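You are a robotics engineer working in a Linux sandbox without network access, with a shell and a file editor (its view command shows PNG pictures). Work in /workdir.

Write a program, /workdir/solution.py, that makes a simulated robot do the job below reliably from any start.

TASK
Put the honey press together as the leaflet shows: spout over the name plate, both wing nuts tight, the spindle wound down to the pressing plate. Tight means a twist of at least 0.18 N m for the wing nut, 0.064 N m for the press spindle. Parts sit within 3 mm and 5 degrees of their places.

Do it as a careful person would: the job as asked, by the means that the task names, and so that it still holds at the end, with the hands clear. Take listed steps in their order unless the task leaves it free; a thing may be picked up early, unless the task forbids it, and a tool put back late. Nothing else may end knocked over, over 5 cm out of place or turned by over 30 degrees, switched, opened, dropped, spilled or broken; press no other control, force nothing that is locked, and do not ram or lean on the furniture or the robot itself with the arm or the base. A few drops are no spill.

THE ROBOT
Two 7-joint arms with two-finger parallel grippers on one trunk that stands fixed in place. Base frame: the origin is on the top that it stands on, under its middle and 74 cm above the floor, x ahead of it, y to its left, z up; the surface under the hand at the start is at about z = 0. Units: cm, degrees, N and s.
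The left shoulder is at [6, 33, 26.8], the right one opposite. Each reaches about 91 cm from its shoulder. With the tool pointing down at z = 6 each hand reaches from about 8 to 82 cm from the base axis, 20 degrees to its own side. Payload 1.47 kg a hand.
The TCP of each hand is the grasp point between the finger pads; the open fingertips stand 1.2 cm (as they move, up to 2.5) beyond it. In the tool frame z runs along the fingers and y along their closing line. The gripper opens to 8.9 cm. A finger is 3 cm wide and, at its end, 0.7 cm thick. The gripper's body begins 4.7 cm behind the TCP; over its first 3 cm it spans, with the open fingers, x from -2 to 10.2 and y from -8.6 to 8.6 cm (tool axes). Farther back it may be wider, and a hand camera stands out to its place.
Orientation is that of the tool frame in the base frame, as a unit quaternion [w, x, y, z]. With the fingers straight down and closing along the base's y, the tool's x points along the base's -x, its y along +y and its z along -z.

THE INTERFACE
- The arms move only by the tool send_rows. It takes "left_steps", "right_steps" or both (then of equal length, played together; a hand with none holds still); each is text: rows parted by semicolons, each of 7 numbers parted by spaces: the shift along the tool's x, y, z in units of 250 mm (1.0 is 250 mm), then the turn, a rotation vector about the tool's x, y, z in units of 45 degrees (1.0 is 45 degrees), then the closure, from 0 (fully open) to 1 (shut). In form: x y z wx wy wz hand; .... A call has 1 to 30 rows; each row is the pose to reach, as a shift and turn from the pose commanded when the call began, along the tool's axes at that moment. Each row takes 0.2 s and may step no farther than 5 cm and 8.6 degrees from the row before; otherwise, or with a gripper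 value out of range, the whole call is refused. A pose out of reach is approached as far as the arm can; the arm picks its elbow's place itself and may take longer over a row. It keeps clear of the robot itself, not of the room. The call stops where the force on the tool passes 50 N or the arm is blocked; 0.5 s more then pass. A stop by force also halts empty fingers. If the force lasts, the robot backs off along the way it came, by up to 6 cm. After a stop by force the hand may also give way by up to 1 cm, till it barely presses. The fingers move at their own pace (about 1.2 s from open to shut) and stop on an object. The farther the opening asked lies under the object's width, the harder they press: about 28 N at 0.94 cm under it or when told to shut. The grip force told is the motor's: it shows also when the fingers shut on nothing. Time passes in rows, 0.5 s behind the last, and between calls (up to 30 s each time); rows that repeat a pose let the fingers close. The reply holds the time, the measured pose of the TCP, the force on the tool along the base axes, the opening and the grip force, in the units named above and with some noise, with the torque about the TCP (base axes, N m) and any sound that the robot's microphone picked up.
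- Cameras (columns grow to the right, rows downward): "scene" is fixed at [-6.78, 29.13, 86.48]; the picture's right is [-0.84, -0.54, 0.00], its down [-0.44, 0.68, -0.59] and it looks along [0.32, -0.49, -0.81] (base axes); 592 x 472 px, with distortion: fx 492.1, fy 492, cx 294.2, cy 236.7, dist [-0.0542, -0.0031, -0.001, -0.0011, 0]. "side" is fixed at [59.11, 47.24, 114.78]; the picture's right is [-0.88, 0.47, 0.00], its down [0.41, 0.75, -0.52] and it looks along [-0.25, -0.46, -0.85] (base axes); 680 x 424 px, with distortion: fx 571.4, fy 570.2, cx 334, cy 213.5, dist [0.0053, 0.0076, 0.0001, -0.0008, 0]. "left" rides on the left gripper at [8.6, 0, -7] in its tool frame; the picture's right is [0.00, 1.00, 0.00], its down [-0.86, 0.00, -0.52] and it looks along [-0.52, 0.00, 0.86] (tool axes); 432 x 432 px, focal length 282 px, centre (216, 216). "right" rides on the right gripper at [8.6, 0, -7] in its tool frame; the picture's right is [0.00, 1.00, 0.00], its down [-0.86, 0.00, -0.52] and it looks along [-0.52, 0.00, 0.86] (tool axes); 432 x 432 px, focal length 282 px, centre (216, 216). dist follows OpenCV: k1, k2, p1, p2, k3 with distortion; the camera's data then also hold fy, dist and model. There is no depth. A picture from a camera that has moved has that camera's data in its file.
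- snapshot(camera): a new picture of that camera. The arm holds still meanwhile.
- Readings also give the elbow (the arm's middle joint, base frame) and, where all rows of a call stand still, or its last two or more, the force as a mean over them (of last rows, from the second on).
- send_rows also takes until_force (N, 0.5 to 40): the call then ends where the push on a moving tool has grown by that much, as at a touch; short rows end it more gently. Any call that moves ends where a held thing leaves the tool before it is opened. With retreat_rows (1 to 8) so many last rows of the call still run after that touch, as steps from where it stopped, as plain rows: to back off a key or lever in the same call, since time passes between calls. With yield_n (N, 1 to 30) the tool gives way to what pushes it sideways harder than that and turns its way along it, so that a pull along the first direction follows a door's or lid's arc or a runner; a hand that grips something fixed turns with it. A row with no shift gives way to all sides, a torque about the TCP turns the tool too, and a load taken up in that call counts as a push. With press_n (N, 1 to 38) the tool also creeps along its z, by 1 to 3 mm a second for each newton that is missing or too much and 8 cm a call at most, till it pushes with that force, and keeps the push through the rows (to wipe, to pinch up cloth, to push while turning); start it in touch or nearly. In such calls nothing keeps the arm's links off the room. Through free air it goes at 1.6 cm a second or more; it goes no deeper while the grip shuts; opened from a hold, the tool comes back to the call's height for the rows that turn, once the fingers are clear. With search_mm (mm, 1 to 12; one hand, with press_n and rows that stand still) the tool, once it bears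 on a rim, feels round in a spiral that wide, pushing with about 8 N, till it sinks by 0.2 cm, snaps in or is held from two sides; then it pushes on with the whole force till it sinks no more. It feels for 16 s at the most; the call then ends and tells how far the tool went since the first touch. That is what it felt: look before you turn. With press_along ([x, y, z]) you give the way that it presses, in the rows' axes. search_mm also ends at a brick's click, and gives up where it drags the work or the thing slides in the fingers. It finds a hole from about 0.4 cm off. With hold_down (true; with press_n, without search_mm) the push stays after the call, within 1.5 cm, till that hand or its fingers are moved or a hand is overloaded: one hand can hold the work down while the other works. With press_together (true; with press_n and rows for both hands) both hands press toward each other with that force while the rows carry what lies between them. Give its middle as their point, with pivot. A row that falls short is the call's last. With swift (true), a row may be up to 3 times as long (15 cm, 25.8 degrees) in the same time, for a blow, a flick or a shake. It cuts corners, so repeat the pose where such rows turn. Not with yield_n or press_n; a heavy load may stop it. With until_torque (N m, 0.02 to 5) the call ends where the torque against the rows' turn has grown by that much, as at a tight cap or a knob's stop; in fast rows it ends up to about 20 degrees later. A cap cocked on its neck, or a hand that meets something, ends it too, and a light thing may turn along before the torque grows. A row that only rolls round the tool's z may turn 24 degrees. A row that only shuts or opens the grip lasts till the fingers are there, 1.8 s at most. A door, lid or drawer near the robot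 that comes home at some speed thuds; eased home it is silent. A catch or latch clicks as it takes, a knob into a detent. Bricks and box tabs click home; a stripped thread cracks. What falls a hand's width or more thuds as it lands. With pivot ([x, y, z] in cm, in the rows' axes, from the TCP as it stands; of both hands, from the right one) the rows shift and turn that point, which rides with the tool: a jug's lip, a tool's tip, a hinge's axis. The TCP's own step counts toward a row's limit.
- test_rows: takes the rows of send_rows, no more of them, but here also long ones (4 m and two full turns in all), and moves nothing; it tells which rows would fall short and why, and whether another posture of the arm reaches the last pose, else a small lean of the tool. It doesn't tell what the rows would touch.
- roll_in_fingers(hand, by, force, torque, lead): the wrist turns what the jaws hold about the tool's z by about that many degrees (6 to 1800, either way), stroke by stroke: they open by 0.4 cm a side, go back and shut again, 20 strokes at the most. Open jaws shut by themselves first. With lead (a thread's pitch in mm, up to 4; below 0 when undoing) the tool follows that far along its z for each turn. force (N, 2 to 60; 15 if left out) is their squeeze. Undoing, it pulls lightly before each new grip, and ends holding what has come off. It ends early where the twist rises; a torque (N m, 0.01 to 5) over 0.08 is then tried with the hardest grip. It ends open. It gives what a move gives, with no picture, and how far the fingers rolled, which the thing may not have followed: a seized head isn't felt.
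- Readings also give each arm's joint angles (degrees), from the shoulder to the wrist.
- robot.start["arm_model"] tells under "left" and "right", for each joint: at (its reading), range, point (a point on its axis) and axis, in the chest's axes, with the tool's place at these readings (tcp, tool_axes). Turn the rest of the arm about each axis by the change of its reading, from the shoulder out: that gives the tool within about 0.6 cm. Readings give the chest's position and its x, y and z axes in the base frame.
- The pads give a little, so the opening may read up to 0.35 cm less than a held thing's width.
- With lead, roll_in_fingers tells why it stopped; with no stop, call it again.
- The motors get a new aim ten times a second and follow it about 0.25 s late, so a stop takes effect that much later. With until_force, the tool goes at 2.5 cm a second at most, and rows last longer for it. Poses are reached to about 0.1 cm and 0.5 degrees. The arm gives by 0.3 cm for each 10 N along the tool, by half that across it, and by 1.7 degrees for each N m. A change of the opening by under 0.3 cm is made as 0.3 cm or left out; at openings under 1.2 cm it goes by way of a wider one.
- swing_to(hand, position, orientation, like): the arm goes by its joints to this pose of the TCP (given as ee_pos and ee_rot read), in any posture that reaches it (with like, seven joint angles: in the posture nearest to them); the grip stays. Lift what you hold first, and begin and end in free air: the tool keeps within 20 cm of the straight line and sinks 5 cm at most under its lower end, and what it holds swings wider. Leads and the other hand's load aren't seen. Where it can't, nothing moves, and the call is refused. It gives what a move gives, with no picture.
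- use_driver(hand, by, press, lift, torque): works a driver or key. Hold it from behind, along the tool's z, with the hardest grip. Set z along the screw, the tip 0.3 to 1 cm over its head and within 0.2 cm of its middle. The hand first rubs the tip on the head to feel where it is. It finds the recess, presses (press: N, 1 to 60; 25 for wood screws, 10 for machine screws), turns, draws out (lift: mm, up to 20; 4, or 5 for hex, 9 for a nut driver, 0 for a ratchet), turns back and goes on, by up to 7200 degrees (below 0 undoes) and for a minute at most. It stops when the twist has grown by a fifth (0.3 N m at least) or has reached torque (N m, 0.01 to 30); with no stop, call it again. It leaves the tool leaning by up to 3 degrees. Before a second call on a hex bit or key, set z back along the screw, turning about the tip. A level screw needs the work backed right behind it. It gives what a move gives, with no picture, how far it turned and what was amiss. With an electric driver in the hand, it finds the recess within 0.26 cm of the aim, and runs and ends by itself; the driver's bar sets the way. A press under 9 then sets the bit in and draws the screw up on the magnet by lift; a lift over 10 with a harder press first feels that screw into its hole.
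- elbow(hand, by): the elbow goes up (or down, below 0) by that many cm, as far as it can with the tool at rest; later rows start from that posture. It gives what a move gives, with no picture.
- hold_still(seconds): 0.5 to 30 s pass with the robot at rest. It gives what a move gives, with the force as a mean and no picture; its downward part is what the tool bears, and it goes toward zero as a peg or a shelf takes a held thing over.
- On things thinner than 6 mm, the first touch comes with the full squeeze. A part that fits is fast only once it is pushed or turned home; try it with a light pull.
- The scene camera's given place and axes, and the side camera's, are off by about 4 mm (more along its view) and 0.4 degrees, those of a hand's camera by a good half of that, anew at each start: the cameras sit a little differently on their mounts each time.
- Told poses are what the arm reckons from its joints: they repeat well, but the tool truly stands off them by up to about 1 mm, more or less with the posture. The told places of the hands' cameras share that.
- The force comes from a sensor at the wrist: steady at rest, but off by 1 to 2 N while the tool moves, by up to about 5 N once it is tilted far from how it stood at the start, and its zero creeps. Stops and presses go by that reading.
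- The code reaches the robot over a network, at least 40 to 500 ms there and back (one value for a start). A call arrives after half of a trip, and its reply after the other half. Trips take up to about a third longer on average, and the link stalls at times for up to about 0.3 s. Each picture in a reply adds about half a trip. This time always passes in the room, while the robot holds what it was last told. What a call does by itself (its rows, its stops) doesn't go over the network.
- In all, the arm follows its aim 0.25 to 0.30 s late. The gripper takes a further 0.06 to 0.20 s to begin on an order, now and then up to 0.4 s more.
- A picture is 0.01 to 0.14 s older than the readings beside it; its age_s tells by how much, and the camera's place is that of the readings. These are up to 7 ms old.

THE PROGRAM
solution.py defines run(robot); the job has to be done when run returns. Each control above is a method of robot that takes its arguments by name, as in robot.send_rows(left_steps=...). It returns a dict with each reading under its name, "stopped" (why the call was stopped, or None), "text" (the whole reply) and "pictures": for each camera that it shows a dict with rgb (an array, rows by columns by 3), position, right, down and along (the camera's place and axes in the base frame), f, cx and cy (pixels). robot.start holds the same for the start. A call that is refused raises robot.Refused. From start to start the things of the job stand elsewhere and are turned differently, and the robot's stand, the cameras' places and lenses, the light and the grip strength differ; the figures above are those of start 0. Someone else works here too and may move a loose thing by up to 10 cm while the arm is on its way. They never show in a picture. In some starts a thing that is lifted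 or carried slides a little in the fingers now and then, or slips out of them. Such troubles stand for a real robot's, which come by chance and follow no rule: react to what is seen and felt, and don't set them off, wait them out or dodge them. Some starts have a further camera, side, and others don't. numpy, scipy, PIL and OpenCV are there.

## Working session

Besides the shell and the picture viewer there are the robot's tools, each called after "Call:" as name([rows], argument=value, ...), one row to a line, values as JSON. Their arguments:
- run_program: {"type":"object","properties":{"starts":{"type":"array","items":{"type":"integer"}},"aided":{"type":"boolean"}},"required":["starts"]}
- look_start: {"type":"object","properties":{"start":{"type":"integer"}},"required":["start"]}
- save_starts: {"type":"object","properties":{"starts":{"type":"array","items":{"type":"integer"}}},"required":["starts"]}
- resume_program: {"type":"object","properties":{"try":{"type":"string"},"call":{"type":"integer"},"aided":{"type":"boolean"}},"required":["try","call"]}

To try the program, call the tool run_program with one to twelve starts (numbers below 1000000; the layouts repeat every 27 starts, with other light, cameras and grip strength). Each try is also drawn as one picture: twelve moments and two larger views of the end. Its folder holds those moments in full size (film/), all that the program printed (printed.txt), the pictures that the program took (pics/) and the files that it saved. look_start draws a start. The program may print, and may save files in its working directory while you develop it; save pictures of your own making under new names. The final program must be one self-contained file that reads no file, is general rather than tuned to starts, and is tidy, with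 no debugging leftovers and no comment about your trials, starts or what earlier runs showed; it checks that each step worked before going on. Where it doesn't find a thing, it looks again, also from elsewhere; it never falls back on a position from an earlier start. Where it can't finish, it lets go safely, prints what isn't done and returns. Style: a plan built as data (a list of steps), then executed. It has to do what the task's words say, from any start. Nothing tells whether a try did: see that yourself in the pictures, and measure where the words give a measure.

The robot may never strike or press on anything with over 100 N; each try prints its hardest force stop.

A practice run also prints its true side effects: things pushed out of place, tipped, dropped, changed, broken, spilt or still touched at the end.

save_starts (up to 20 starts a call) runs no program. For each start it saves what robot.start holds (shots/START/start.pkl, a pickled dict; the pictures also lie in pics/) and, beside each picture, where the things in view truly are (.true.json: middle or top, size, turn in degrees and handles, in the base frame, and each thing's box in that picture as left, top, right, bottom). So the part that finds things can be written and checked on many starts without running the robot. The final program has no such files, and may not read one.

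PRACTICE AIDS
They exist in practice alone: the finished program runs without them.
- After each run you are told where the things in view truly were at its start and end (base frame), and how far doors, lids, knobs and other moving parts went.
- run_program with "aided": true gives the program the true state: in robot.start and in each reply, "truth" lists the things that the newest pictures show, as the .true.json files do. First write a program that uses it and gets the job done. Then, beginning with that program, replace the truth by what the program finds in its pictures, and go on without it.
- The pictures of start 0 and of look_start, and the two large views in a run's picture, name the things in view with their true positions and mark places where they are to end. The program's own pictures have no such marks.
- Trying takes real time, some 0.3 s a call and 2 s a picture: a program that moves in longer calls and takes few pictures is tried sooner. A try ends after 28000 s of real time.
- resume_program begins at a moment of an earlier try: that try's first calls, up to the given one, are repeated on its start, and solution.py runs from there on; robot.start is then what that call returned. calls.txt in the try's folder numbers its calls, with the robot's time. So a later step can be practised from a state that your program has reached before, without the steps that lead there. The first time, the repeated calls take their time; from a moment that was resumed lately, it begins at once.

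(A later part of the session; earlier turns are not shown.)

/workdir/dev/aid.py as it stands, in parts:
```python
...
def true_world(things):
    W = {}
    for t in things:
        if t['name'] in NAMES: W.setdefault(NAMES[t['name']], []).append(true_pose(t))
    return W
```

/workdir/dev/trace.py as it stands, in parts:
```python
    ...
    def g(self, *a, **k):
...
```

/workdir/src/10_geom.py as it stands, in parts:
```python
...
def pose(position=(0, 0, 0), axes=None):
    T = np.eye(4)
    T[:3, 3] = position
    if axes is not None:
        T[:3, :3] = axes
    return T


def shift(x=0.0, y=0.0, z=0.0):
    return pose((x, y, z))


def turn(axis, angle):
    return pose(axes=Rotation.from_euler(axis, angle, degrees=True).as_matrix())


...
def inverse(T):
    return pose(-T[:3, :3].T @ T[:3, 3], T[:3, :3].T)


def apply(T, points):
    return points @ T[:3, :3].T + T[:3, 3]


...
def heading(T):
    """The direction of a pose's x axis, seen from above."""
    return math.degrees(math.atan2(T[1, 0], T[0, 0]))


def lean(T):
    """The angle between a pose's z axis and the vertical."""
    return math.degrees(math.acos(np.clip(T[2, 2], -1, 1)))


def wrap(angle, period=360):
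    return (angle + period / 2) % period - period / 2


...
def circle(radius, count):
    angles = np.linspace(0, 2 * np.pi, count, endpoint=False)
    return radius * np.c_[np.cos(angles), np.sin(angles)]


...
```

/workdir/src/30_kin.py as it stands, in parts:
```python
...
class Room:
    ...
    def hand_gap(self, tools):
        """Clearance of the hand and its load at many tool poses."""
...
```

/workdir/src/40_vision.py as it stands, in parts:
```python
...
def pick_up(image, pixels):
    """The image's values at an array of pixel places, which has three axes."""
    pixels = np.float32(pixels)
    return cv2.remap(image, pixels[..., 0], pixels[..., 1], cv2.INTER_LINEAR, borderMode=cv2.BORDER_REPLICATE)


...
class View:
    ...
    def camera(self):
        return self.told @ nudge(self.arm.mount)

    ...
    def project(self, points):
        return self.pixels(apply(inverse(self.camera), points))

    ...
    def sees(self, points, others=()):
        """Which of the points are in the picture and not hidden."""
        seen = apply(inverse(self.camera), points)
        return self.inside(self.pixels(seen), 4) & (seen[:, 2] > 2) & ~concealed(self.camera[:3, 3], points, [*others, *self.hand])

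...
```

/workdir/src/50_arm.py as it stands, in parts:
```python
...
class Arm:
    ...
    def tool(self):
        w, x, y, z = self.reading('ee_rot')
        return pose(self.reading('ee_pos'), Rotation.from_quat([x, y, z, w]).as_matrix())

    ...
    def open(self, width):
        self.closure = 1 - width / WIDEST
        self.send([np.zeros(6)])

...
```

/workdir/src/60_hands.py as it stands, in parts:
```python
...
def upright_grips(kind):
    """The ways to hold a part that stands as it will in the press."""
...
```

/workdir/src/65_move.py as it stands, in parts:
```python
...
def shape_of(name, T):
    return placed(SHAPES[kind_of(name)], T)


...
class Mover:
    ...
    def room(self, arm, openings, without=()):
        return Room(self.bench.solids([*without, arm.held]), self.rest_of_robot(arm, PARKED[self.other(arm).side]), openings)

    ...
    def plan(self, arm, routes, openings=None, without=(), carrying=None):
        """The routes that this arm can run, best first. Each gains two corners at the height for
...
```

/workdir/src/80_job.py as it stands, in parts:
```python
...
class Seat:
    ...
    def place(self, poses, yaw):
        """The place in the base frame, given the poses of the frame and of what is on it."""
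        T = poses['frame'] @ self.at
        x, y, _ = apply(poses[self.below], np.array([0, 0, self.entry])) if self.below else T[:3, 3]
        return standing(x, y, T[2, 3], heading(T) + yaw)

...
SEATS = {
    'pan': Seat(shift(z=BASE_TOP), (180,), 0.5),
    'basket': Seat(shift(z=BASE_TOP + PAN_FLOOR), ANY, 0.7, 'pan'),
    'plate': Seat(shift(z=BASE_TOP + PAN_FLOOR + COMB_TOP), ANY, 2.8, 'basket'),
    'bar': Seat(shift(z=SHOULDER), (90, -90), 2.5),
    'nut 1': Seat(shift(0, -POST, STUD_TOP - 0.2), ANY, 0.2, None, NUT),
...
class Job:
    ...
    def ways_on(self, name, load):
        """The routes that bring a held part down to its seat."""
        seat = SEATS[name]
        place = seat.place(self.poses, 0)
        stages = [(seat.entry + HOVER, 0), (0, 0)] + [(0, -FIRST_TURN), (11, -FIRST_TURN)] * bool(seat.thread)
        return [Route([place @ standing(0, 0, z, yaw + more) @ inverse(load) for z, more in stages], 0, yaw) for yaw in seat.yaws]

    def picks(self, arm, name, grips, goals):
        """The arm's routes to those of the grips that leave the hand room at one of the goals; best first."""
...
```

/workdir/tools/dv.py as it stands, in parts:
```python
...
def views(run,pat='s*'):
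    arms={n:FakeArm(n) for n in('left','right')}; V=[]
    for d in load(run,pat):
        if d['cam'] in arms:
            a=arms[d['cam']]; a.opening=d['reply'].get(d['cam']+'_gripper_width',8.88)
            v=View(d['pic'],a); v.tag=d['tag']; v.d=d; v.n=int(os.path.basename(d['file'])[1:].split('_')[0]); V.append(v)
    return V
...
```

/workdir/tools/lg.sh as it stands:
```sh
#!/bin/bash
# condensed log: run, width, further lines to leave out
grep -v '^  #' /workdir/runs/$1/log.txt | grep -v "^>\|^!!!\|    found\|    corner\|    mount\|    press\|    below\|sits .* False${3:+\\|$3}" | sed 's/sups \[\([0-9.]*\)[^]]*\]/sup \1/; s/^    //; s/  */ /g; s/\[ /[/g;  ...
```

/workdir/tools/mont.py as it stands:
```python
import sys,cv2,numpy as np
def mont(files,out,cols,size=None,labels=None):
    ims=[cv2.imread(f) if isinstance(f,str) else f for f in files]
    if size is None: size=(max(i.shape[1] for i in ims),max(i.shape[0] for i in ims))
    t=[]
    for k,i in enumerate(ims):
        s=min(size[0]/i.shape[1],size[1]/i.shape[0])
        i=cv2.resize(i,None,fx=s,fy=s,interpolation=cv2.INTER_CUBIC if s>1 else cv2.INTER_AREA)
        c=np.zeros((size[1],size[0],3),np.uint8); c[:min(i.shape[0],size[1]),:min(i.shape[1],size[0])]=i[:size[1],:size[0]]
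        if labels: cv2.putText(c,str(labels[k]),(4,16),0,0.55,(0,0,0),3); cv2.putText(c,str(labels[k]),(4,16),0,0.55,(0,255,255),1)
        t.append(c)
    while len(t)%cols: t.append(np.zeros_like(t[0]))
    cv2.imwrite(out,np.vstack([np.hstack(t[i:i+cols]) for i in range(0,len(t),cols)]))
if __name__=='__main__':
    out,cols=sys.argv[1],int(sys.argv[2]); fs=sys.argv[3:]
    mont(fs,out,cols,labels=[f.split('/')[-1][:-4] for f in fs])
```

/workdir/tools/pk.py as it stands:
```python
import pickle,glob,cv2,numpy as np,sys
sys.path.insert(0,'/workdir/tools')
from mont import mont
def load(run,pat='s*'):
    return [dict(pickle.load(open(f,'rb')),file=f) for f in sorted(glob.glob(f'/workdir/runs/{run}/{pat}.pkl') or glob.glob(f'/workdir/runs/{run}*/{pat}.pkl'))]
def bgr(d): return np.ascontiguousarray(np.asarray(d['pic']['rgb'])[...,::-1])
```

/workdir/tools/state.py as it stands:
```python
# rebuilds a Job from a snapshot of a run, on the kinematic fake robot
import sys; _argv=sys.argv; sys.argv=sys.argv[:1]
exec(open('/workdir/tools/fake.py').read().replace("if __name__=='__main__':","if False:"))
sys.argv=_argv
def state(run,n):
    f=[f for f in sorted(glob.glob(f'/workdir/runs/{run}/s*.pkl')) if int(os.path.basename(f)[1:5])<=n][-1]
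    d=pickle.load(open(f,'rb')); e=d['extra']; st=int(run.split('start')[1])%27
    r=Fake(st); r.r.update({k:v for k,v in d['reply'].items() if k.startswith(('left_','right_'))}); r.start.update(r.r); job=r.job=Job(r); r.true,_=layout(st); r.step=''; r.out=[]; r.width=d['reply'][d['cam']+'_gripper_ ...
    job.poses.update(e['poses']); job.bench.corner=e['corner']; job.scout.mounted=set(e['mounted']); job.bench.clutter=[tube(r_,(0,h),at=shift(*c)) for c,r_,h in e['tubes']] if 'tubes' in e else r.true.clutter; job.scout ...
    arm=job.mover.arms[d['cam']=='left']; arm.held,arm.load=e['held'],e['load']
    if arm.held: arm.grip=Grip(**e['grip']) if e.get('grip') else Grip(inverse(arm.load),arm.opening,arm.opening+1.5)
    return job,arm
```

```bash
cd /workdir; cat > tmp/t.py <<'EOF'
exec(open('/workdir/tools/dv.py').read())
face = np.array([(-6.75, y, 1.1) for y in [*np.linspace(-3, 3, 12), *np.linspace(4.2, 6, 6), *np.linspace(-6, -4.2, 6)]])
ims=[]
for run,n in (('021_start10',62),('021_start10',143),('024_start22',60),('024_start22',141),('024_start22',222),('024_start26',60),('024_start26',142),('024_start20',0),('024_start21',0)):
    v=views(run,'s%04d*'%n if n else 's*name_plate')[0]; e=v.d['extra']; v.arm.mount=e['mount']; F=e['poses']['frame']
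    if F[0,0]<0: F=F@turn('z',180)
    P=apply(F,face); px=v.project(P); th=[s for k,T in e['poses'].items() for s in shape_of(k,T)]
    shows=v.sees(P,th); g=pick_up(v.rgb,px[None])[0]
    print(run,n,v.camera[:3,3].round(),shows.astype(int),g[:12].mean(0).round(),g[12:].mean(0).round())
    im=np.uint8(v.rgb[...,::-1]).copy()
    for p,s in zip(px,shows): cv2.circle(im,(int(p[0]),int(p[1])),0,(255,0,0) if s else (0,0,0),-1)
    ims.append(im)
cv2.imwrite('tmp/m.png',np.vstack([np.hstack(ims[i:i+3]) for i in (0,3,6)]))
EOF
python3 tmp/t.py
```

```text
021_start10 62 [ 15. -25.  28.] [1 1 1 1 1 1 1 1 1 1 1 1 1 1 1 1 1 1 1 1 1 1 1 1] [136. 104.  70.] [136.  92.  73.]
021_start10 143 [ 13. -25.  34.] [1 1 1 1 1 1 1 1 1 1 1 1 1 1 1 1 1 1 1 1 1 1 1 1] [183. 139.  96.] [141.  82.  62.]
024_start22 60 [ 20. -26.  28.] [1 1 1 1 1 1 1 1 1 1 1 1 1 1 1 1 1 1 1 1 1 1 1 1] [150. 118.  81.] [140.  89.  72.]
024_start22 141 [ 20. -26.  28.] [1 1 1 1 1 1 1 1 1 1 1 1 1 1 1 1 1 1 1 1 1 1 1 1] [118.  92.  63.] [130.  81.  64.]
024_start22 222 [ 20. -26.  28.] [1 1 1 1 1 1 1 1 1 1 1 1 1 1 1 1 1 1 1 1 1 1 1 1] [179. 142. 102.] [146.  92.  75.]
024_start26 60 [ 20. -30.  28.] [1 1 1 1 1 1 1 1 1 1 1 1 1 1 1 1 1 1 1 1 1 1 1 1] [181. 127.  92.] [193. 106.  89.]
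024_start26 142 [ 19. -30.  28.] [1 1 1 1 1 1 1 1 1 1 1 1 1 1 1 1 1 1 1 1 1 1 1 1] [242. 185. 137.] [198. 114.  96.]
024_start20 0 [15. -7. 27.] [1 1 1 1 1 1 1 1 1 1 1 1 1 1 1 1 1 1 1 1 1 1 1 1] [182. 144.  95.] [145.  72.  54.]
024_start21 0 [16. -7. 27.] [1 1 1 1 1 1 1 1 1 1 1 1 1 1 1 1 1 1 1 1 1 1 1 1] [172. 145.  96.] [138.  73.  57.]
```

View /workdir/tmp/m.png

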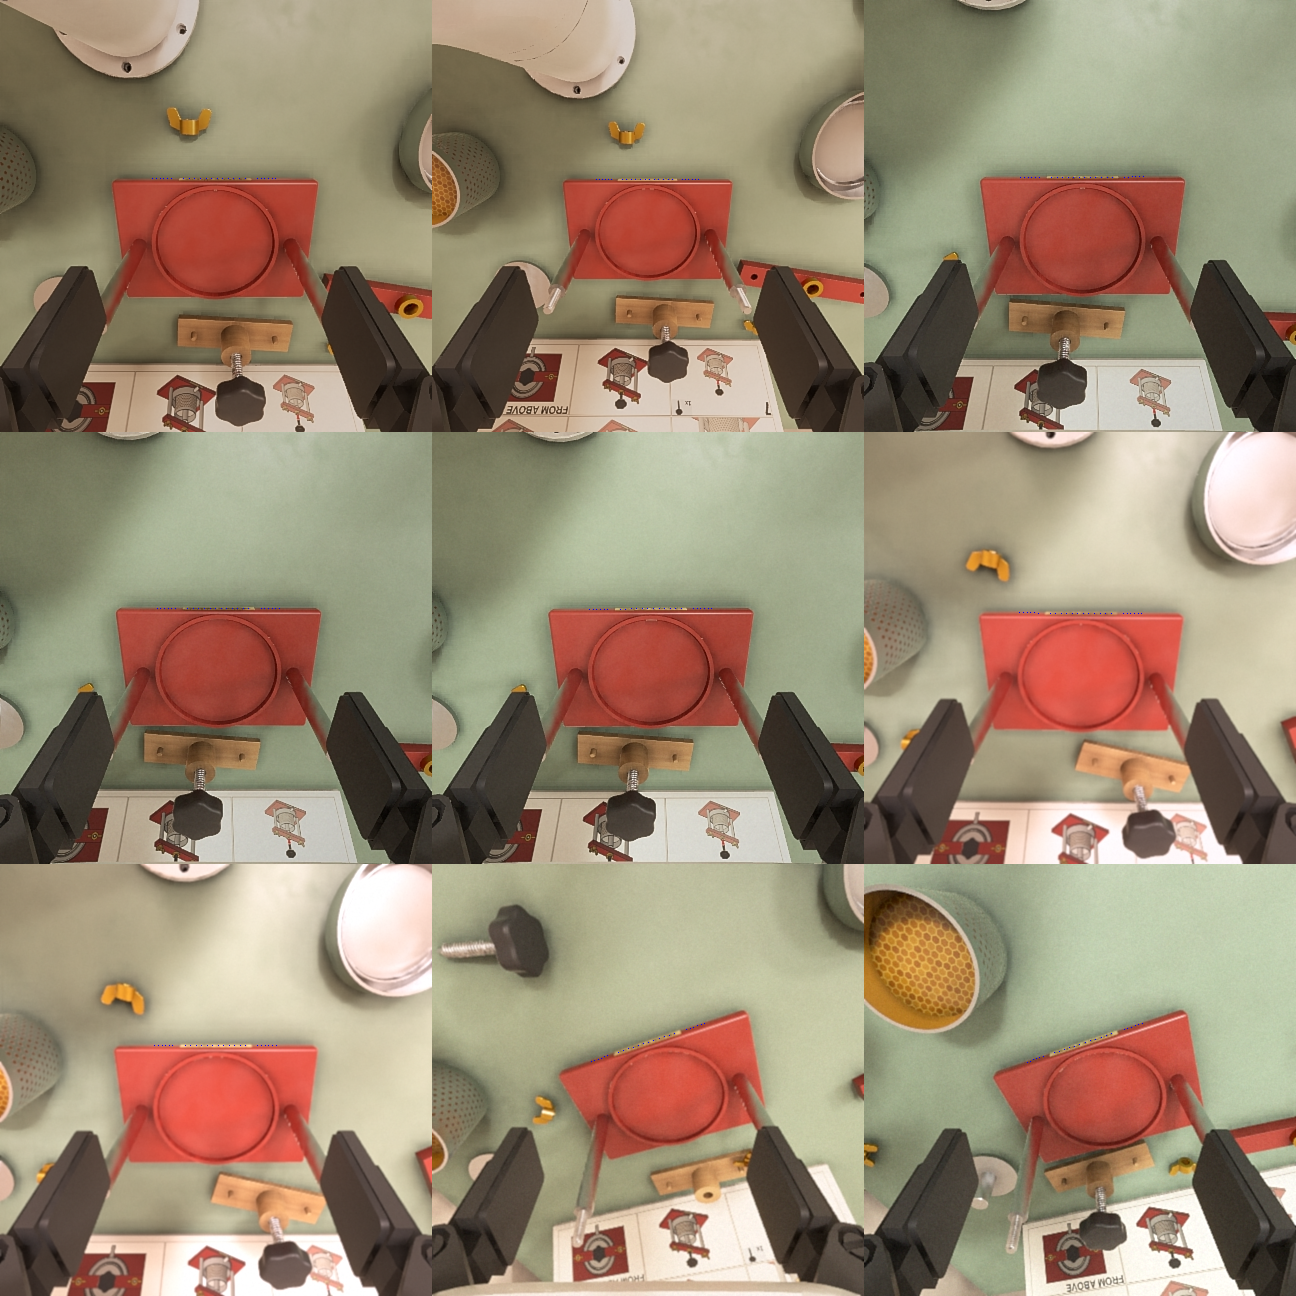

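```bash
cd /workdir; cat > tmp/t.py <<'EOF'
exec(open('/workdir/tools/dv.py').read())
ys=[*np.linspace(-3, 3, 12), *np.linspace(4.2, 6, 6), *np.linspace(-6, -4.2, 6)]
out={0:[],1:[]}
for run in sorted(os.path.basename(r) for r in glob.glob('runs/02[14]_*')):
  for v in views(run,'s*name_plate'):
    e=v.d['extra']; v.arm.mount=e['mount']; F=e['poses']['frame']
    if F[0,0]<0: F=F@turn('z',180)
    side=int(v.camera[0,3]>F[0,3]); F=F@turn('z',180*side); th=[s for k,T in e['poses'].items() for s in shape_of(k,T)]
    R=[]
    for z in np.linspace(0,2.2,9):
        P=apply(F,np.array([(-6.75,y,z) for y in ys])); shows=v.sees(apply(F,np.array([(-6.75,y,1.1) for y in ys])),th); g=pick_up(v.rgb,v.project(P)[None])[0,:,1]
        m,f=g[:12][shows[:12]],g[12:][shows[12:]]
        R.append(np.median(m)/np.median(f) if min(len(m),len(f))>3 else 0)
    out[side].append(round(float(max(R)),2))
print(out)
EOF
python3 tmp/t.py; grep -n "no room" -B12 runs/024_start22/log.txt | head -60 | cut -c1-220
```

```text
{0: [1.14, 1.78, 1.49, 1.99, 1.85, 2.09, 2.09, 1.65, 2.32, 2.11, 2.26, 2.07, 2.15, 2.01, 2.06, 1.33, 1.19, 1.55, 2.12, 2.09, 1.39, 1.17, 1.62, 2.04, 1.8, 1.93, 1.69, 1.71], 1: [1.04, 1.06, 0.96, 1.07]}
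465-  #367 t666 send_rows r {'until_force': 6} p[35.82, 2.64, 6.94] F[-0.1, -0.2, 0.3] T[0.02, -0.04, 0.0] w2.59 g0    
466-  #368 t668 hold_still r {'seconds': 0.5} p[35.8, 2.62, 6.9] F[-0.3, -0.2, 0.4] T[0.02, -0.06, 0.01] w2.59 g0    
467-    refit pan [30.81  5.26  0.06] h-160.1 l0.2 sup 0.53 n317 d[-0.05 -0.    0.03 -0.04  0.24  1.27] err[-0.1  -0.03  0.06] dh0.9
468-  #370 t669 send_rows r {'until_force': 6} p[35.89, 2.76, 6.9] F[-0.4, -0.1, 0.4] T[0.01, -0.08, 0.0] w2.59 g0    
469-  #371 t670 send_rows r  p[35.89, 2.72, 6.98] F[-0.2, -0.1, 0.6] T[0.02, -0.05, 0.0] w2.59 g0    
470-  #372 t672 send_rows r {'until_force': 6} p[35.82, 2.76, 4.27] F[-0.4, -0.3, 0.3] T[0.04, -0.07, 0.0] w2.59 g0    
471-  #373 t673 send_rows r  p[35.8, 2.75, 4.25] F[-0.7, -0.4, 0.5] T[0.01, -0.12, 0.02] w0.43 g22    
472-  #374 t674 hold_still r {'seconds': 0.5} p[35.8, 2.75, 4.25] F[-0.9, -0.5, 0.5] T[0.03, -0.13, 0.01] w0.43 g22    
473->>> put_on []
474-  #375 t677 send_rows r  p[35.76, 2.71, 24.57] F[-0.2, -0.3, -1.3] T[0.0, -0.14, 0.01] w0.43 g22    
475-  #376 t678 hold_still r {'seconds': 0.5} p[35.78, 2.71, 24.53] F[-0.2, -0.2, -1.3] T[-0.01, -0.13, 0.01] w0.43 g21    
476-    in hand pan [30.56  4.65 20.2 ] h-155.1 l0.5 sups [0.35 0.35 0.47 0.35 0.27 0.18 0.35 0.38 0.17 0.16 0.16] n359 d [-0.44 -0.42  0.16 -0.39 -0.03 -4.99] err[0.   0.02 0.  ] dh-0.1
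477:!!! put_on: the right arm has no room
478:!! run_errand: the right arm has no room
--
552-  #436 t787 send_rows r {'until_force': 6} p[37.59, 3.33, 6.91] F[-0.1, 0.1, 0.7] T[0.0, -0.03, 0.01] w2.59 g0    
553-  #437 t788 hold_still r {'seconds': 0.5} p[37.6, 3.34, 6.94] F[-0.1, 0.0, 0.7] T[0.01, -0.04, 0.01] w2.59 g0    
554-    refit pan [32.62  5.88  0.06] h-159.6 l0.1 sup 0.54 n323 d[-0.05  0.03  0.04  0.01  0.21  0.74] err[-0.09 -0.03  0.06] dh0.4
555-  #439 t789 send_rows r {'until_force': 6} p[37.65, 3.4, 6.93] F[0.0, -0.1, 0.4] T[0.01, -0.01, 0.0] w2.59 g0    
556-  #440 t790 send_rows r  p[37.67, 3.39, 6.94] F[0.0, -0.2, 0.4] T[0.03, -0.02, 0.0] w2.59 g0    
557-  #441 t792 send_rows r {'until_force': 6} p[37.59, 3.46, 4.21] F[-0.2, -0.2, 0.5] T[0.01, -0.05, 0.01] w2.59 g0    
558-  #442 t794 send_rows r  p[37.59, 3.46, 4.21] F[-0.6, -0.1, 0.7] T[-0.02, -0.13, 0.02] w0.43 g22    
559-  #443 t795 hold_still r {'seconds': 0.5} p[37.6, 3.46, 4.21] F[-0.6, -0.1, 0.6] T[-0.02, -0.12, 0.01] w0.43 g21    
560->>> put_on []
561-  #444 t798 send_rows r  p[37.59, 3.45, 24.54] F[-0.1, -0.3, -1.3] T[0.01, -0.12, 0.01] w0.43 g21    
562-  #445 t799 hold_still r {'seconds': 0.5} p[37.62, 3.47, 24.58] F[-0.2, -0.1, -0.9] T[0.01, -0.13, 0.0] w0.43 g21    
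563-    in hand pan [32.45  5.63 20.43] h-157.0 l1.4 sups [0.35 0.35 0.31 0.35 0.27 0.19 0.35 0.37 0.18 0.18 0.16] n348 d [-0.23 -0.24  0.02 -1.63 -0.32 -2.52] err[0.1  0.27 0.03] dh-3.0
564:!!! put_on: the right arm has no room
565:!! run_errand: the right arm has no room
--
639-    refit pan [34.28  6.25  0.08] h-156.3 l0.2 sup 0.54 n322 d[-0.06  0.01  0.07  0.09  0.1   0.49] err[-0.1  -0.13  0.08] dh0.7
640-  #506 t902 send_rows r {'until_force': 6} p[39.5, 4.12, 7.02] F[0.0, -0.3, 0.7] T[0.06, -0.01, 0.0] w2.59 g0    
641-  #507 t903 send_rows r  p[39.47, 4.12, 6.84] F[0.1, -0.3, 0.7] T[0.05, -0.01, -0.01] w2.59 g0    
642-  #508 t904 send_rows r  p[39.43, 4.02, 6.95] F[-0.1, -0.2, 0.9] T[0.04, -0.02, 0.0] w2.59 g0    
643-  #509 t905 send_rows r  p[39.43, 4.03, 6.95] F[0.1, -0.2, 0.9] T[0.04, 0.01, -0.01] w2.59 g0    
644-  #510 t907 send_rows r {'until_force': 6} p[39.45, 4.12, 4.26] F[-0.1, -0.4, 0.8] T[0.06, -0.02, -0.01] w2.59 g0    
645-  #511 t908 send_rows r  p[39.44, 4.11, 4.24] F[-0.4, -0.3, 0.9] T[0.03, -0.11, 0.0] w0.43 g21    
646-  #512 t909 hold_still r {'seconds': 0.5} p[39.45, 4.11, 4.24] F[-0.4, -0.4, 0.8] T[0.02, -0.09, -0.01] w0.43 g22    
647->>> put_on []
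648-  #513 t912 send_rows r  p[39.42, 4.04, 24.57] F[0.2, -0.1, -1.2] T[-0.02, -0.06, -0.02] w0.43 g21    
649-  #514 t914 hold_still r {'seconds': 0.5} p[39.44, 4.06, 24.56] F[0.2, -0.1, -1.0] T[-0.01, -0.06, -0.02] w0.43 g22    
650-    in hand pan [34.18  5.92 20.39] h-153.8 l1.5 sups [0.35 0.35 0.33 0.36 0.28 0.19 0.35 0.38 0.17 0.18 0.15] n334 d [-0.21 -0.24  0.03 -1.57 -0.34 -2.36] err[0.08 0.27 0.09] dh-3.8
651:!!! put_on: the right arm has no room
652:!! run_errand: the right arm has no room
--
724-  #572 t1016 send_rows r {'until_force': 6} p[39.49, 1.22, 6.97] F[0.4, -0.3, 0.7] T[0.04, 0.03, 0.0] w2.59 g0    
725-  #573 t1018 hold_still r {'seconds': 0.5} p[39.49, 1.23, 6.97] F[0.3, -0.3, 0.8] T[0.04, 0.01, 0.0] w2.59 g0    
726-    refit pan [35.95  5.52  0.06] h178.9 l0.1 sup 0.53 n321 d[-0.08 -0.    0.02 -0.02  0.18  1.71] err[-0.05 -0.1   0.06] dh1.9
727-  #575 t1019 send_rows r {'until_force': 6} p[39.71, 1.34, 6.95] F[0.2, 0.0, 0.5] T[0.0, 0.0, 0.0] w2.59 g0    
728-  #576 t1020 send_rows r  p[39.71, 1.33, 6.94] F[0.2, -0.1, 0.4] T[0.0, 0.01, 0.0] w2.59 g0    
729-  #577 t1022 send_rows r {'until_force': 6} p[39.71, 1.34, 4.2] F[0.0, 0.1, 1.1] T[0.0, -0.03, 0.0] w2.59 g0    
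730-  #578 t1023 send_rows r  p[39.68, 1.38, 4.21] F[-0.2, 0.3, 0.7] T[-0.06, -0.04, -0.01] w0.43 g21    
731-  #579 t1024 hold_still r {'seconds': 0.5} p[39.69, 1.38, 4.21] F[-0.3, 0.2, 0.7] T[-0.05, -0.04, -0.01] w0.43 g21    
732->>> put_on []
733-  #580 t1027 send_rows r  p[39.72, 1.31, 24.55] F[0.3, -0.1, -1.4] T[-0.07, -0.06, -0.01] w0.43 g22    
734-  #581 t1028 hold_still r {'seconds': 0.5} p[39.74, 1.32, 24.56] F[0.2, -0.1, -1.1] T[-0.05, -0.06, -0.01] w0.43 g21    
735-    in hand pan [35.54  5.02 20.3 ] h-176.1 l0.1 sups [0.39 0.39 0.5  0.39 0.24 0.19 0.37 0.36 0.18 0.17 0.16] n353 d [-0.45 -0.4   0.1   0.04 -0.1  -5.07] err[ 0.04  0.02 -0.1 ] dh-0.1
736:!!! put_on: the right arm has no room
737:!! run_errand: the right arm has no room
--
```

```bash
cd /workdir; grep -n "errand pan" runs/024_start22/log.txt | cut -c1-150; cat > tmp/t.py <<'EOF'
exec(open('/workdir/tools/state.py').read())
job,arm=state('024_start22',377)
print({n:(T[:3,3].round(1),round(lean(T)),round(heading(T))) for n,T in job.poses.items()})
print(arm.joints, arm.grip.at[:3,3], math.degrees(math.atan2(arm.grip.at[1,3],arm.grip.at[0,3])))
for load in (inverse(arm.grip.at), inverse(arm.grip.at)@shift(*arm.grip.at[:2,3])@turn('z',5)@shift(*-arm.grip.at[:2,3])):
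    arm.load=load
    R=job.ways_on('pan',load); room=job.mover.room(arm,(arm.opening,arm.grip.opening))
    print(room.hand_gap(np.array(R[0].corners)), [(round(r.cost,1),r.posture.round(),r.straight) for r in job.mover.plan(arm,R,(arm.opening,arm.grip.opening))[:3]])
arm.held=None
job,arm=state('024_start22',360)
G=upright_grips('pan')
for a in job.mover.arms:
    P=job.picks(a,'pan',G,[SEATS['pan'].place(job.poses,180)])
    seen=[]
    for p in P:
        g=p.choice
        if g in seen: continue
        seen.append(g); load=inverse(g.at)
        puts=job.mover.plan(a,job.ways_on('pan',load),(g.opening,g.width),['pan'],('pan',load,p.posture))
        print(a.side,round(math.degrees(math.atan2(g.at[1,3],g.at[0,3]))),round(180-lean(g.at)),round(heading(g.at)),'%.1f'%p.cost,p.posture.round(),puts and ('%.1f'%puts[0].cost,puts[0].posture.round()))
EOF
OMP_NUM_THREADS=1 python3 tmp/t.py | sed 's/np.float64//g' | cut -c1-330
```

```text
457:    errand pan 160 seat right tilt 15 w0.4 q [27. 12. 27. 99. -7. 86. -8.]
544:    errand pan 160 seat right tilt 15 w0.4 q [ 47.  14.   4.  95.  -4.  86. -13.]
629:    errand pan 160 seat right tilt 15 w0.4 q [ 37.  18.  15.  90.  -8.  87. -14.]
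716:    errand pan 160 seat right tilt 15 w0.4 q [35. 14. 12. 95. -1. 86.  5.]
803:    errand pan 160 seat right tilt 15 w0.4 q [46. 13.  0. 96.  1. 86.  2.]
889:    errand pan 160 seat right tilt 15 w0.4 q [ 51.   6. -10. 105.   8.  83.  23.]
975:    errand pan 160 seat right tilt 15 w0.4 q [ 39.   4.   3. 108.   6.  82.  23.]
1061:    errand pan 160 seat left tilt 15 w0.4 q [-24. -56.  54. 138.  57.  82.  99.]
{'frame': (array([ 32.9, -25.5,   0. ]), 0, 0), 'leaflet': (array([ 60.4, -30.5,   0. ]), 1, 0), 'rest': (array([ 44.1, -27.5,   0. ]), 0, 84), 'basket': (array([ 26.9, -50.7,   0. ]), 0, 0), 'pan': (array([30.8,  5.3,  0.1]), 0, -160), 'plate': (array([ 39.7, -52.3,   0. ]), 0, 0), 'bar': (array([44.9,  0.2,  0. ]), 0, 87), 'sp
[27.6 11.5 26.9 99.4 -8.  85.  -8.4] [-3.86  4.06  4.16] 133.5099392721222
[0.74 0.14] [((3.1), array([  7., -22.,   4., 134.,  -7.,  80., -32.]), True)]
[ 0.3  -0.38] []
right 31 15 -60 2.2 [ 35. -13.  28. 126.  -9.  69. -73.] []
right 46 15 -45 4.0 [ 36. -16.  25. 130.  -9.  64. -90.] []
right 134 15 -135 4.4 [27. 12. 27. 99. -8. 85. -8.] ('3.1', array([  7., -22.,   5., 134.,  -7.,  80., -32.]))
right 29 30 120 5.7 [ 23.  -9.  48. 123. -22.  76. 118.] []
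left -31 15 60 2.7 [ 28. -22.  29. 132.  -1.  78. -46.] ('2.6', array([ 52.,  41.,  37.,  62., -32.,  97., -36.]))
left -46 15 45 4.3 [ 32. -26.  25. 136.  -3.  75. -61.] ('2.6', array([ 49.,  34.,  35.,  72., -31.,  89., -51.]))
left 134 15 -135 5.7 [ -5. -16.  40. 127.  28.  65.  87.] []
left 31 15 -60 6.7 [-20. -67.  57. 140.  58.  78. 152.] ('3.0', array([  21.,   59.,   87.,   82.,  -69.,   81., -137.]))
```

```bash
cd /workdir; cat > tmp/t.py <<'EOF'
exec(open('/workdir/tools/dv.py').read())
import pickle
rows=[]
for run in sorted(glob.glob('runs/02[14]_*')):
    prev=None
    for f in sorted(glob.glob(run+'/s*.pkl')):
        if not ('put_on' in f): continue
        d=pickle.load(open(f,'rb')); e=d['extra']
        if e['held']!='pan' or not e.get('grip'): continue
        W=true_world(d['reply']['truth'])
        if 'pan' not in W: continue
        r=d['reply']; s=d['cam']; w,x,y,z=r[s+'_ee_rot']; tool=pose(r[s+'_ee_pos'],Rotation.from_quat([x,y,z,w]).as_matrix())
        at=e['grip']['at']; nominal=tool@inverse(at); az=math.degrees(math.atan2(at[1,3],at[0,3]))
        y=at[:3,1]; az=az+wrap(math.degrees(math.atan2(y[1],y[0]))-az,180)
        rows.append((round(az),round(180-lean(at)),round(float(wrap(heading(W['pan'][0])-heading(nominal))),1),round(lean(W['pan'][0]),1),run[5:]))
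for r in sorted(rows): print(r, 'true az %.1f'%(r[0]-r[2]))
EOF
python3 tmp/t.py
```

```text
(-180, 15, -6.6, 0.0, '021_start7') true az -173.4
(-180, 15, -5.2, 0.0, '024_start20') true az -174.8
(-150, 15, -6.5, 0.0, '021_start14') true az -143.5
(-150, 15, -4.7, 0.0, '021_start18') true az -145.3
(-30, 15, 7.1, 0.0, '021_start3') true az -37.1
(30, 15, -7.7, 0.0, '021_start3') true az 37.7
(30, 15, -6.8, 0.0, '024_start21') true az 36.8
(30, 15, -6.8, 0.0, '024_start22') true az 36.8
(30, 15, -6.5, 0.0, '021_start19') true az 36.5
(135, 15, 5.0, 0.0, '024_start22') true az 130.0
(135, 15, 5.1, 0.0, '021_start13') true az 129.9
(135, 15, 5.1, 0.0, '024_start22') true az 129.9
(135, 15, 5.2, 0.0, '024_start22') true az 129.8
(135, 15, 5.4, 0.0, '024_start22') true az 129.6
(135, 15, 5.5, 0.0, '024_start22') true az 129.5
(135, 15, 5.8, 0.0, '024_start22') true az 129.2
(135, 15, 6.1, 0.0, '024_start22') true az 128.9
(150, 15, 6.9, 0.0, '024_start23') true az 143.1
(165, 0, -0.7, 0.0, '024_start60') true az 165.7
(165, 0, 1.1, 0.0, '021_start5') true az 163.9
(165, 0, 1.3, 0.0, '024_start24') true az 163.7
(165, 0, 1.7, 0.0, '021_start10') true az 163.3
(165, 15, 4.7, 0.0, '024_start66') true az 160.3
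(165, 15, 5.9, 0.0, '024_start25') true az 159.1
(165, 15, 6.2, 0.0, '024_start54') true az 158.8
(180, 0, -0.8, 0.0, '024_start66') true az 180.8
(180, 0, 0.2, 0.0, '024_start70') true az 179.8
(180, 0, 0.4, 0.0, '021_start9') true az 179.6
(180, 0, 0.5, 0.0, '024_start56') true az 179.5
(180, 0, 0.7, 0.0, '021_start4') true az 179.3
(180, 15, 6.0, 0.0, '021_start15') true az 174.0
(180, 15, 6.1, 0.0, '024_start26') true az 173.9
(180, 15, 7.3, 0.0, '021_start17') true az 172.7
```

```bash
cd /workdir; tools/lg.sh 024_start23 170 "errand" | sed -n '4,16p'; tail -5 runs/024_start23/log.txt | cut -c1-200; grep -n "review" -A16 runs/024_start23/log.txt | grep -v "^[0-9]*-  #" | cut -c1-200; echo; grep -n "did not close" -B14 runs/024_start21/log.txt | head -18 | cut -c1-200; tools/lg.sh 024_start21 170 "errand" | grep -B3 -A3 "pan is no"
```

```text
inspected pan [20.73 11.07 0.05] h135.7 l0.2 sup 0.58 n619 err[0.05 -0.09 0.05] dh-0.3
refit pan [20.67 11.08 0.06] h136.1 l0.3 sup 0.49 n254 d[0.05 0.04 0.01 0.05 -0.1 0.4] err[-0.01 -0.08 0.06] dh0.1
refit pan [20.7 11.07 0.09] h136.1 l0.2 sup 0.55 n308 d[-0.03 -0.02 0.03 -0. 0.08 -0.01] err[0.02 -0.09 0.09] dh0.1
in hand pan [20.01 10.89 20.39] h141.4 l0.3 sup 0.48 n316 d [-0.4 -0.51 0.03 0.04 0.86 -5.3] err[0.01 -0. -0.01] dh-1.6
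in hand pan [28.06 -15.52 20.37] h-179.9 l0.2 sup 0.47 n290 d [-0.39 -0.51 0.05 -0.09 0.57 -5.3] err[-0.04 -0.07 -0.03] dh-1.9
in hand pan [27.95 -15.6 2.8] h-179.8 l0.1 sup 0.5 n231 d [-0.39 -0.52 0.06 -0.06 0.52 -5.38] err[0.05 -0.06 -0.] dh-1.8
inspected pan [28.1 -15.6 1.87] h-178.1 l0.2 sup 0.64 n598 err[0.01 -0.05 0.07] dh-0.1
sits pan True
inspected basket [19.37 -35.58 0.04] h0.0 l0.1 sup 0.64 n276 err[-0.03 0.02 0.04] dh-15.0
refit basket [19.34 -35.59 0.04] h0.0 l0.1 sup 0.61 n132 d[-0.02 -0.01 -0.01 -0.12 -0.01 -0.] err[-0.06 0.01 0.04] dh-15.0
refit basket [19.39 -35.58 0.04] h0.0 l0.2 sup 0.62 n207 d[0.04 0.01 0.01 -0.02 -0.05 -0.] err[-0.01 0.02 0.04] dh-15.0
inspected basket [22.43 -35.54 0.03] h0.0 l0.1 sup 0.66 n298 err[-0.07 -0.04 0.03] dh16.0
refit basket [22.41 -35.54 0.04] h0.0 l0.1 sup 0.62 n139 d[-0.02 -0. 0.01 -0.06 -0.04 -0.] err[-0.09 -0.04 0.04] dh16.0
  #1295 t2070 hold_still r {'seconds': 0.5} p[24.9, -12.41, 30.27] F[-1.2, -0.3, 0.2] T[0.04, -0.17, 0.0] w8.88 g0    
    press [ 27.95 -15.56   0.03] h-0.0 l0.0 sup 0.57 n1270 d[ 0.02 -0.01  0.03  0.04  0.01  0.  ] err[-0.05 -0.06  0.03] dh-0.0
>> clear_hands []
  #1297 t2073 hold_still r {'seconds': 1.5} p[24.9, -12.41, 30.27] F[-1.1, -0.3, 0.3] T[0.05, -0.17, 0.01] w8.88 g0    
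  #1298 t2075 hold_still r {'seconds': 1.5} p[24.9, -12.41, 30.27] F[-1.2, -0.2, 0.3] T[0.04, -0.17, 0.01] w8.88 g0    

1081->>> take ['spindle']
1082-  #929 t1681 send_rows r  p[44.2, -14.91, 22.5] F[-1.9, 0.1, 0.0] T[-0.01, -0.3, -0.01] w6.64 g0    
1083-  #930 t1683 send_rows r  p[43.77, -14.34, 29.91] F[-2.0, 0.4, 0.1] T[-0.04, -0.32, 0.04] w6.64 g0    
1084-  #931 t1684 send_rows r  p[43.78, -14.32, 29.9] F[-1.7, -0.1, -0.1] T[0.03, -0.28, 0.04] w6.64 g0    
1085-  #932 t1685 hold_still r {'seconds': 0.5} p[43.78, -14.32, 29.9] F[-1.6, 0.2, 0.2] T[0.0, -0.26, 0.03] w6.64 g0    
1086-    refit spindle [ 45.15 -16.05   0.89] h3.5 l12.0 sup 0.41 n49 d[ 0.09 -0.16  0.01  0.02  0.19  0.65] err[ 1.25 -1.45  0.09] dh-89.5
1087-  #934 t1693 send_rows r {'until_force': 6} p[43.83, -14.53, 14.14] F[-1.7, 0.1, 0.2] T[0.02, -0.28, 0.05] w6.64 g0    
1088-  #935 t1694 hold_still r {'seconds': 0.5} p[43.84, -14.53, 14.17] F[-1.7, 0.0, 0.1] T[0.03, -0.28, 0.04] w6.64 g0    
1089-    refit spindle [ 45.08 -15.97   0.87] h3.1 l12.1 sup 0.30 n78 d[-0.07  0.08  0.   -0.13  0.03 -0.45] err[ 1.18 -1.37  0.07] dh-89.9
1090-  #937 t1696 send_rows r {'until_force': 6} p[43.81, -14.4, 14.07] F[-1.8, -0.1, 0.2] T[0.05, -0.29, 0.05] w6.64 g0    
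1091-  #938 t1697 send_rows r  p[43.8, -14.43, 14.07] F[-1.8, 0.1, -0.1] T[0.02, -0.29, 0.04] w6.64 g0    
1092-  #939 t1699 send_rows r {'until_force': 6} p[43.68, -14.34, 10.38] F[-1.7, 0.1, 0.0] T[0.01, -0.28, 0.05] w6.64 g0    
1093-  #940 t1701 send_rows r  p[43.77, -14.33, 10.42] F[-1.8, 0.0, 0.6] T[0.03, -0.3, 0.06] w5.24 g28    
1094-  #941 t1702 hold_still r {'seconds': 0.5} p[43.77, -14.33, 10.42] F[-1.7, -0.1, 0.4] T[0.04, -0.27, 0.05] w5.24 g28    
1095:!!! take: the fingers did not close on the spindle
1096:!! run_errand: the fingers did not close on the spindle
```

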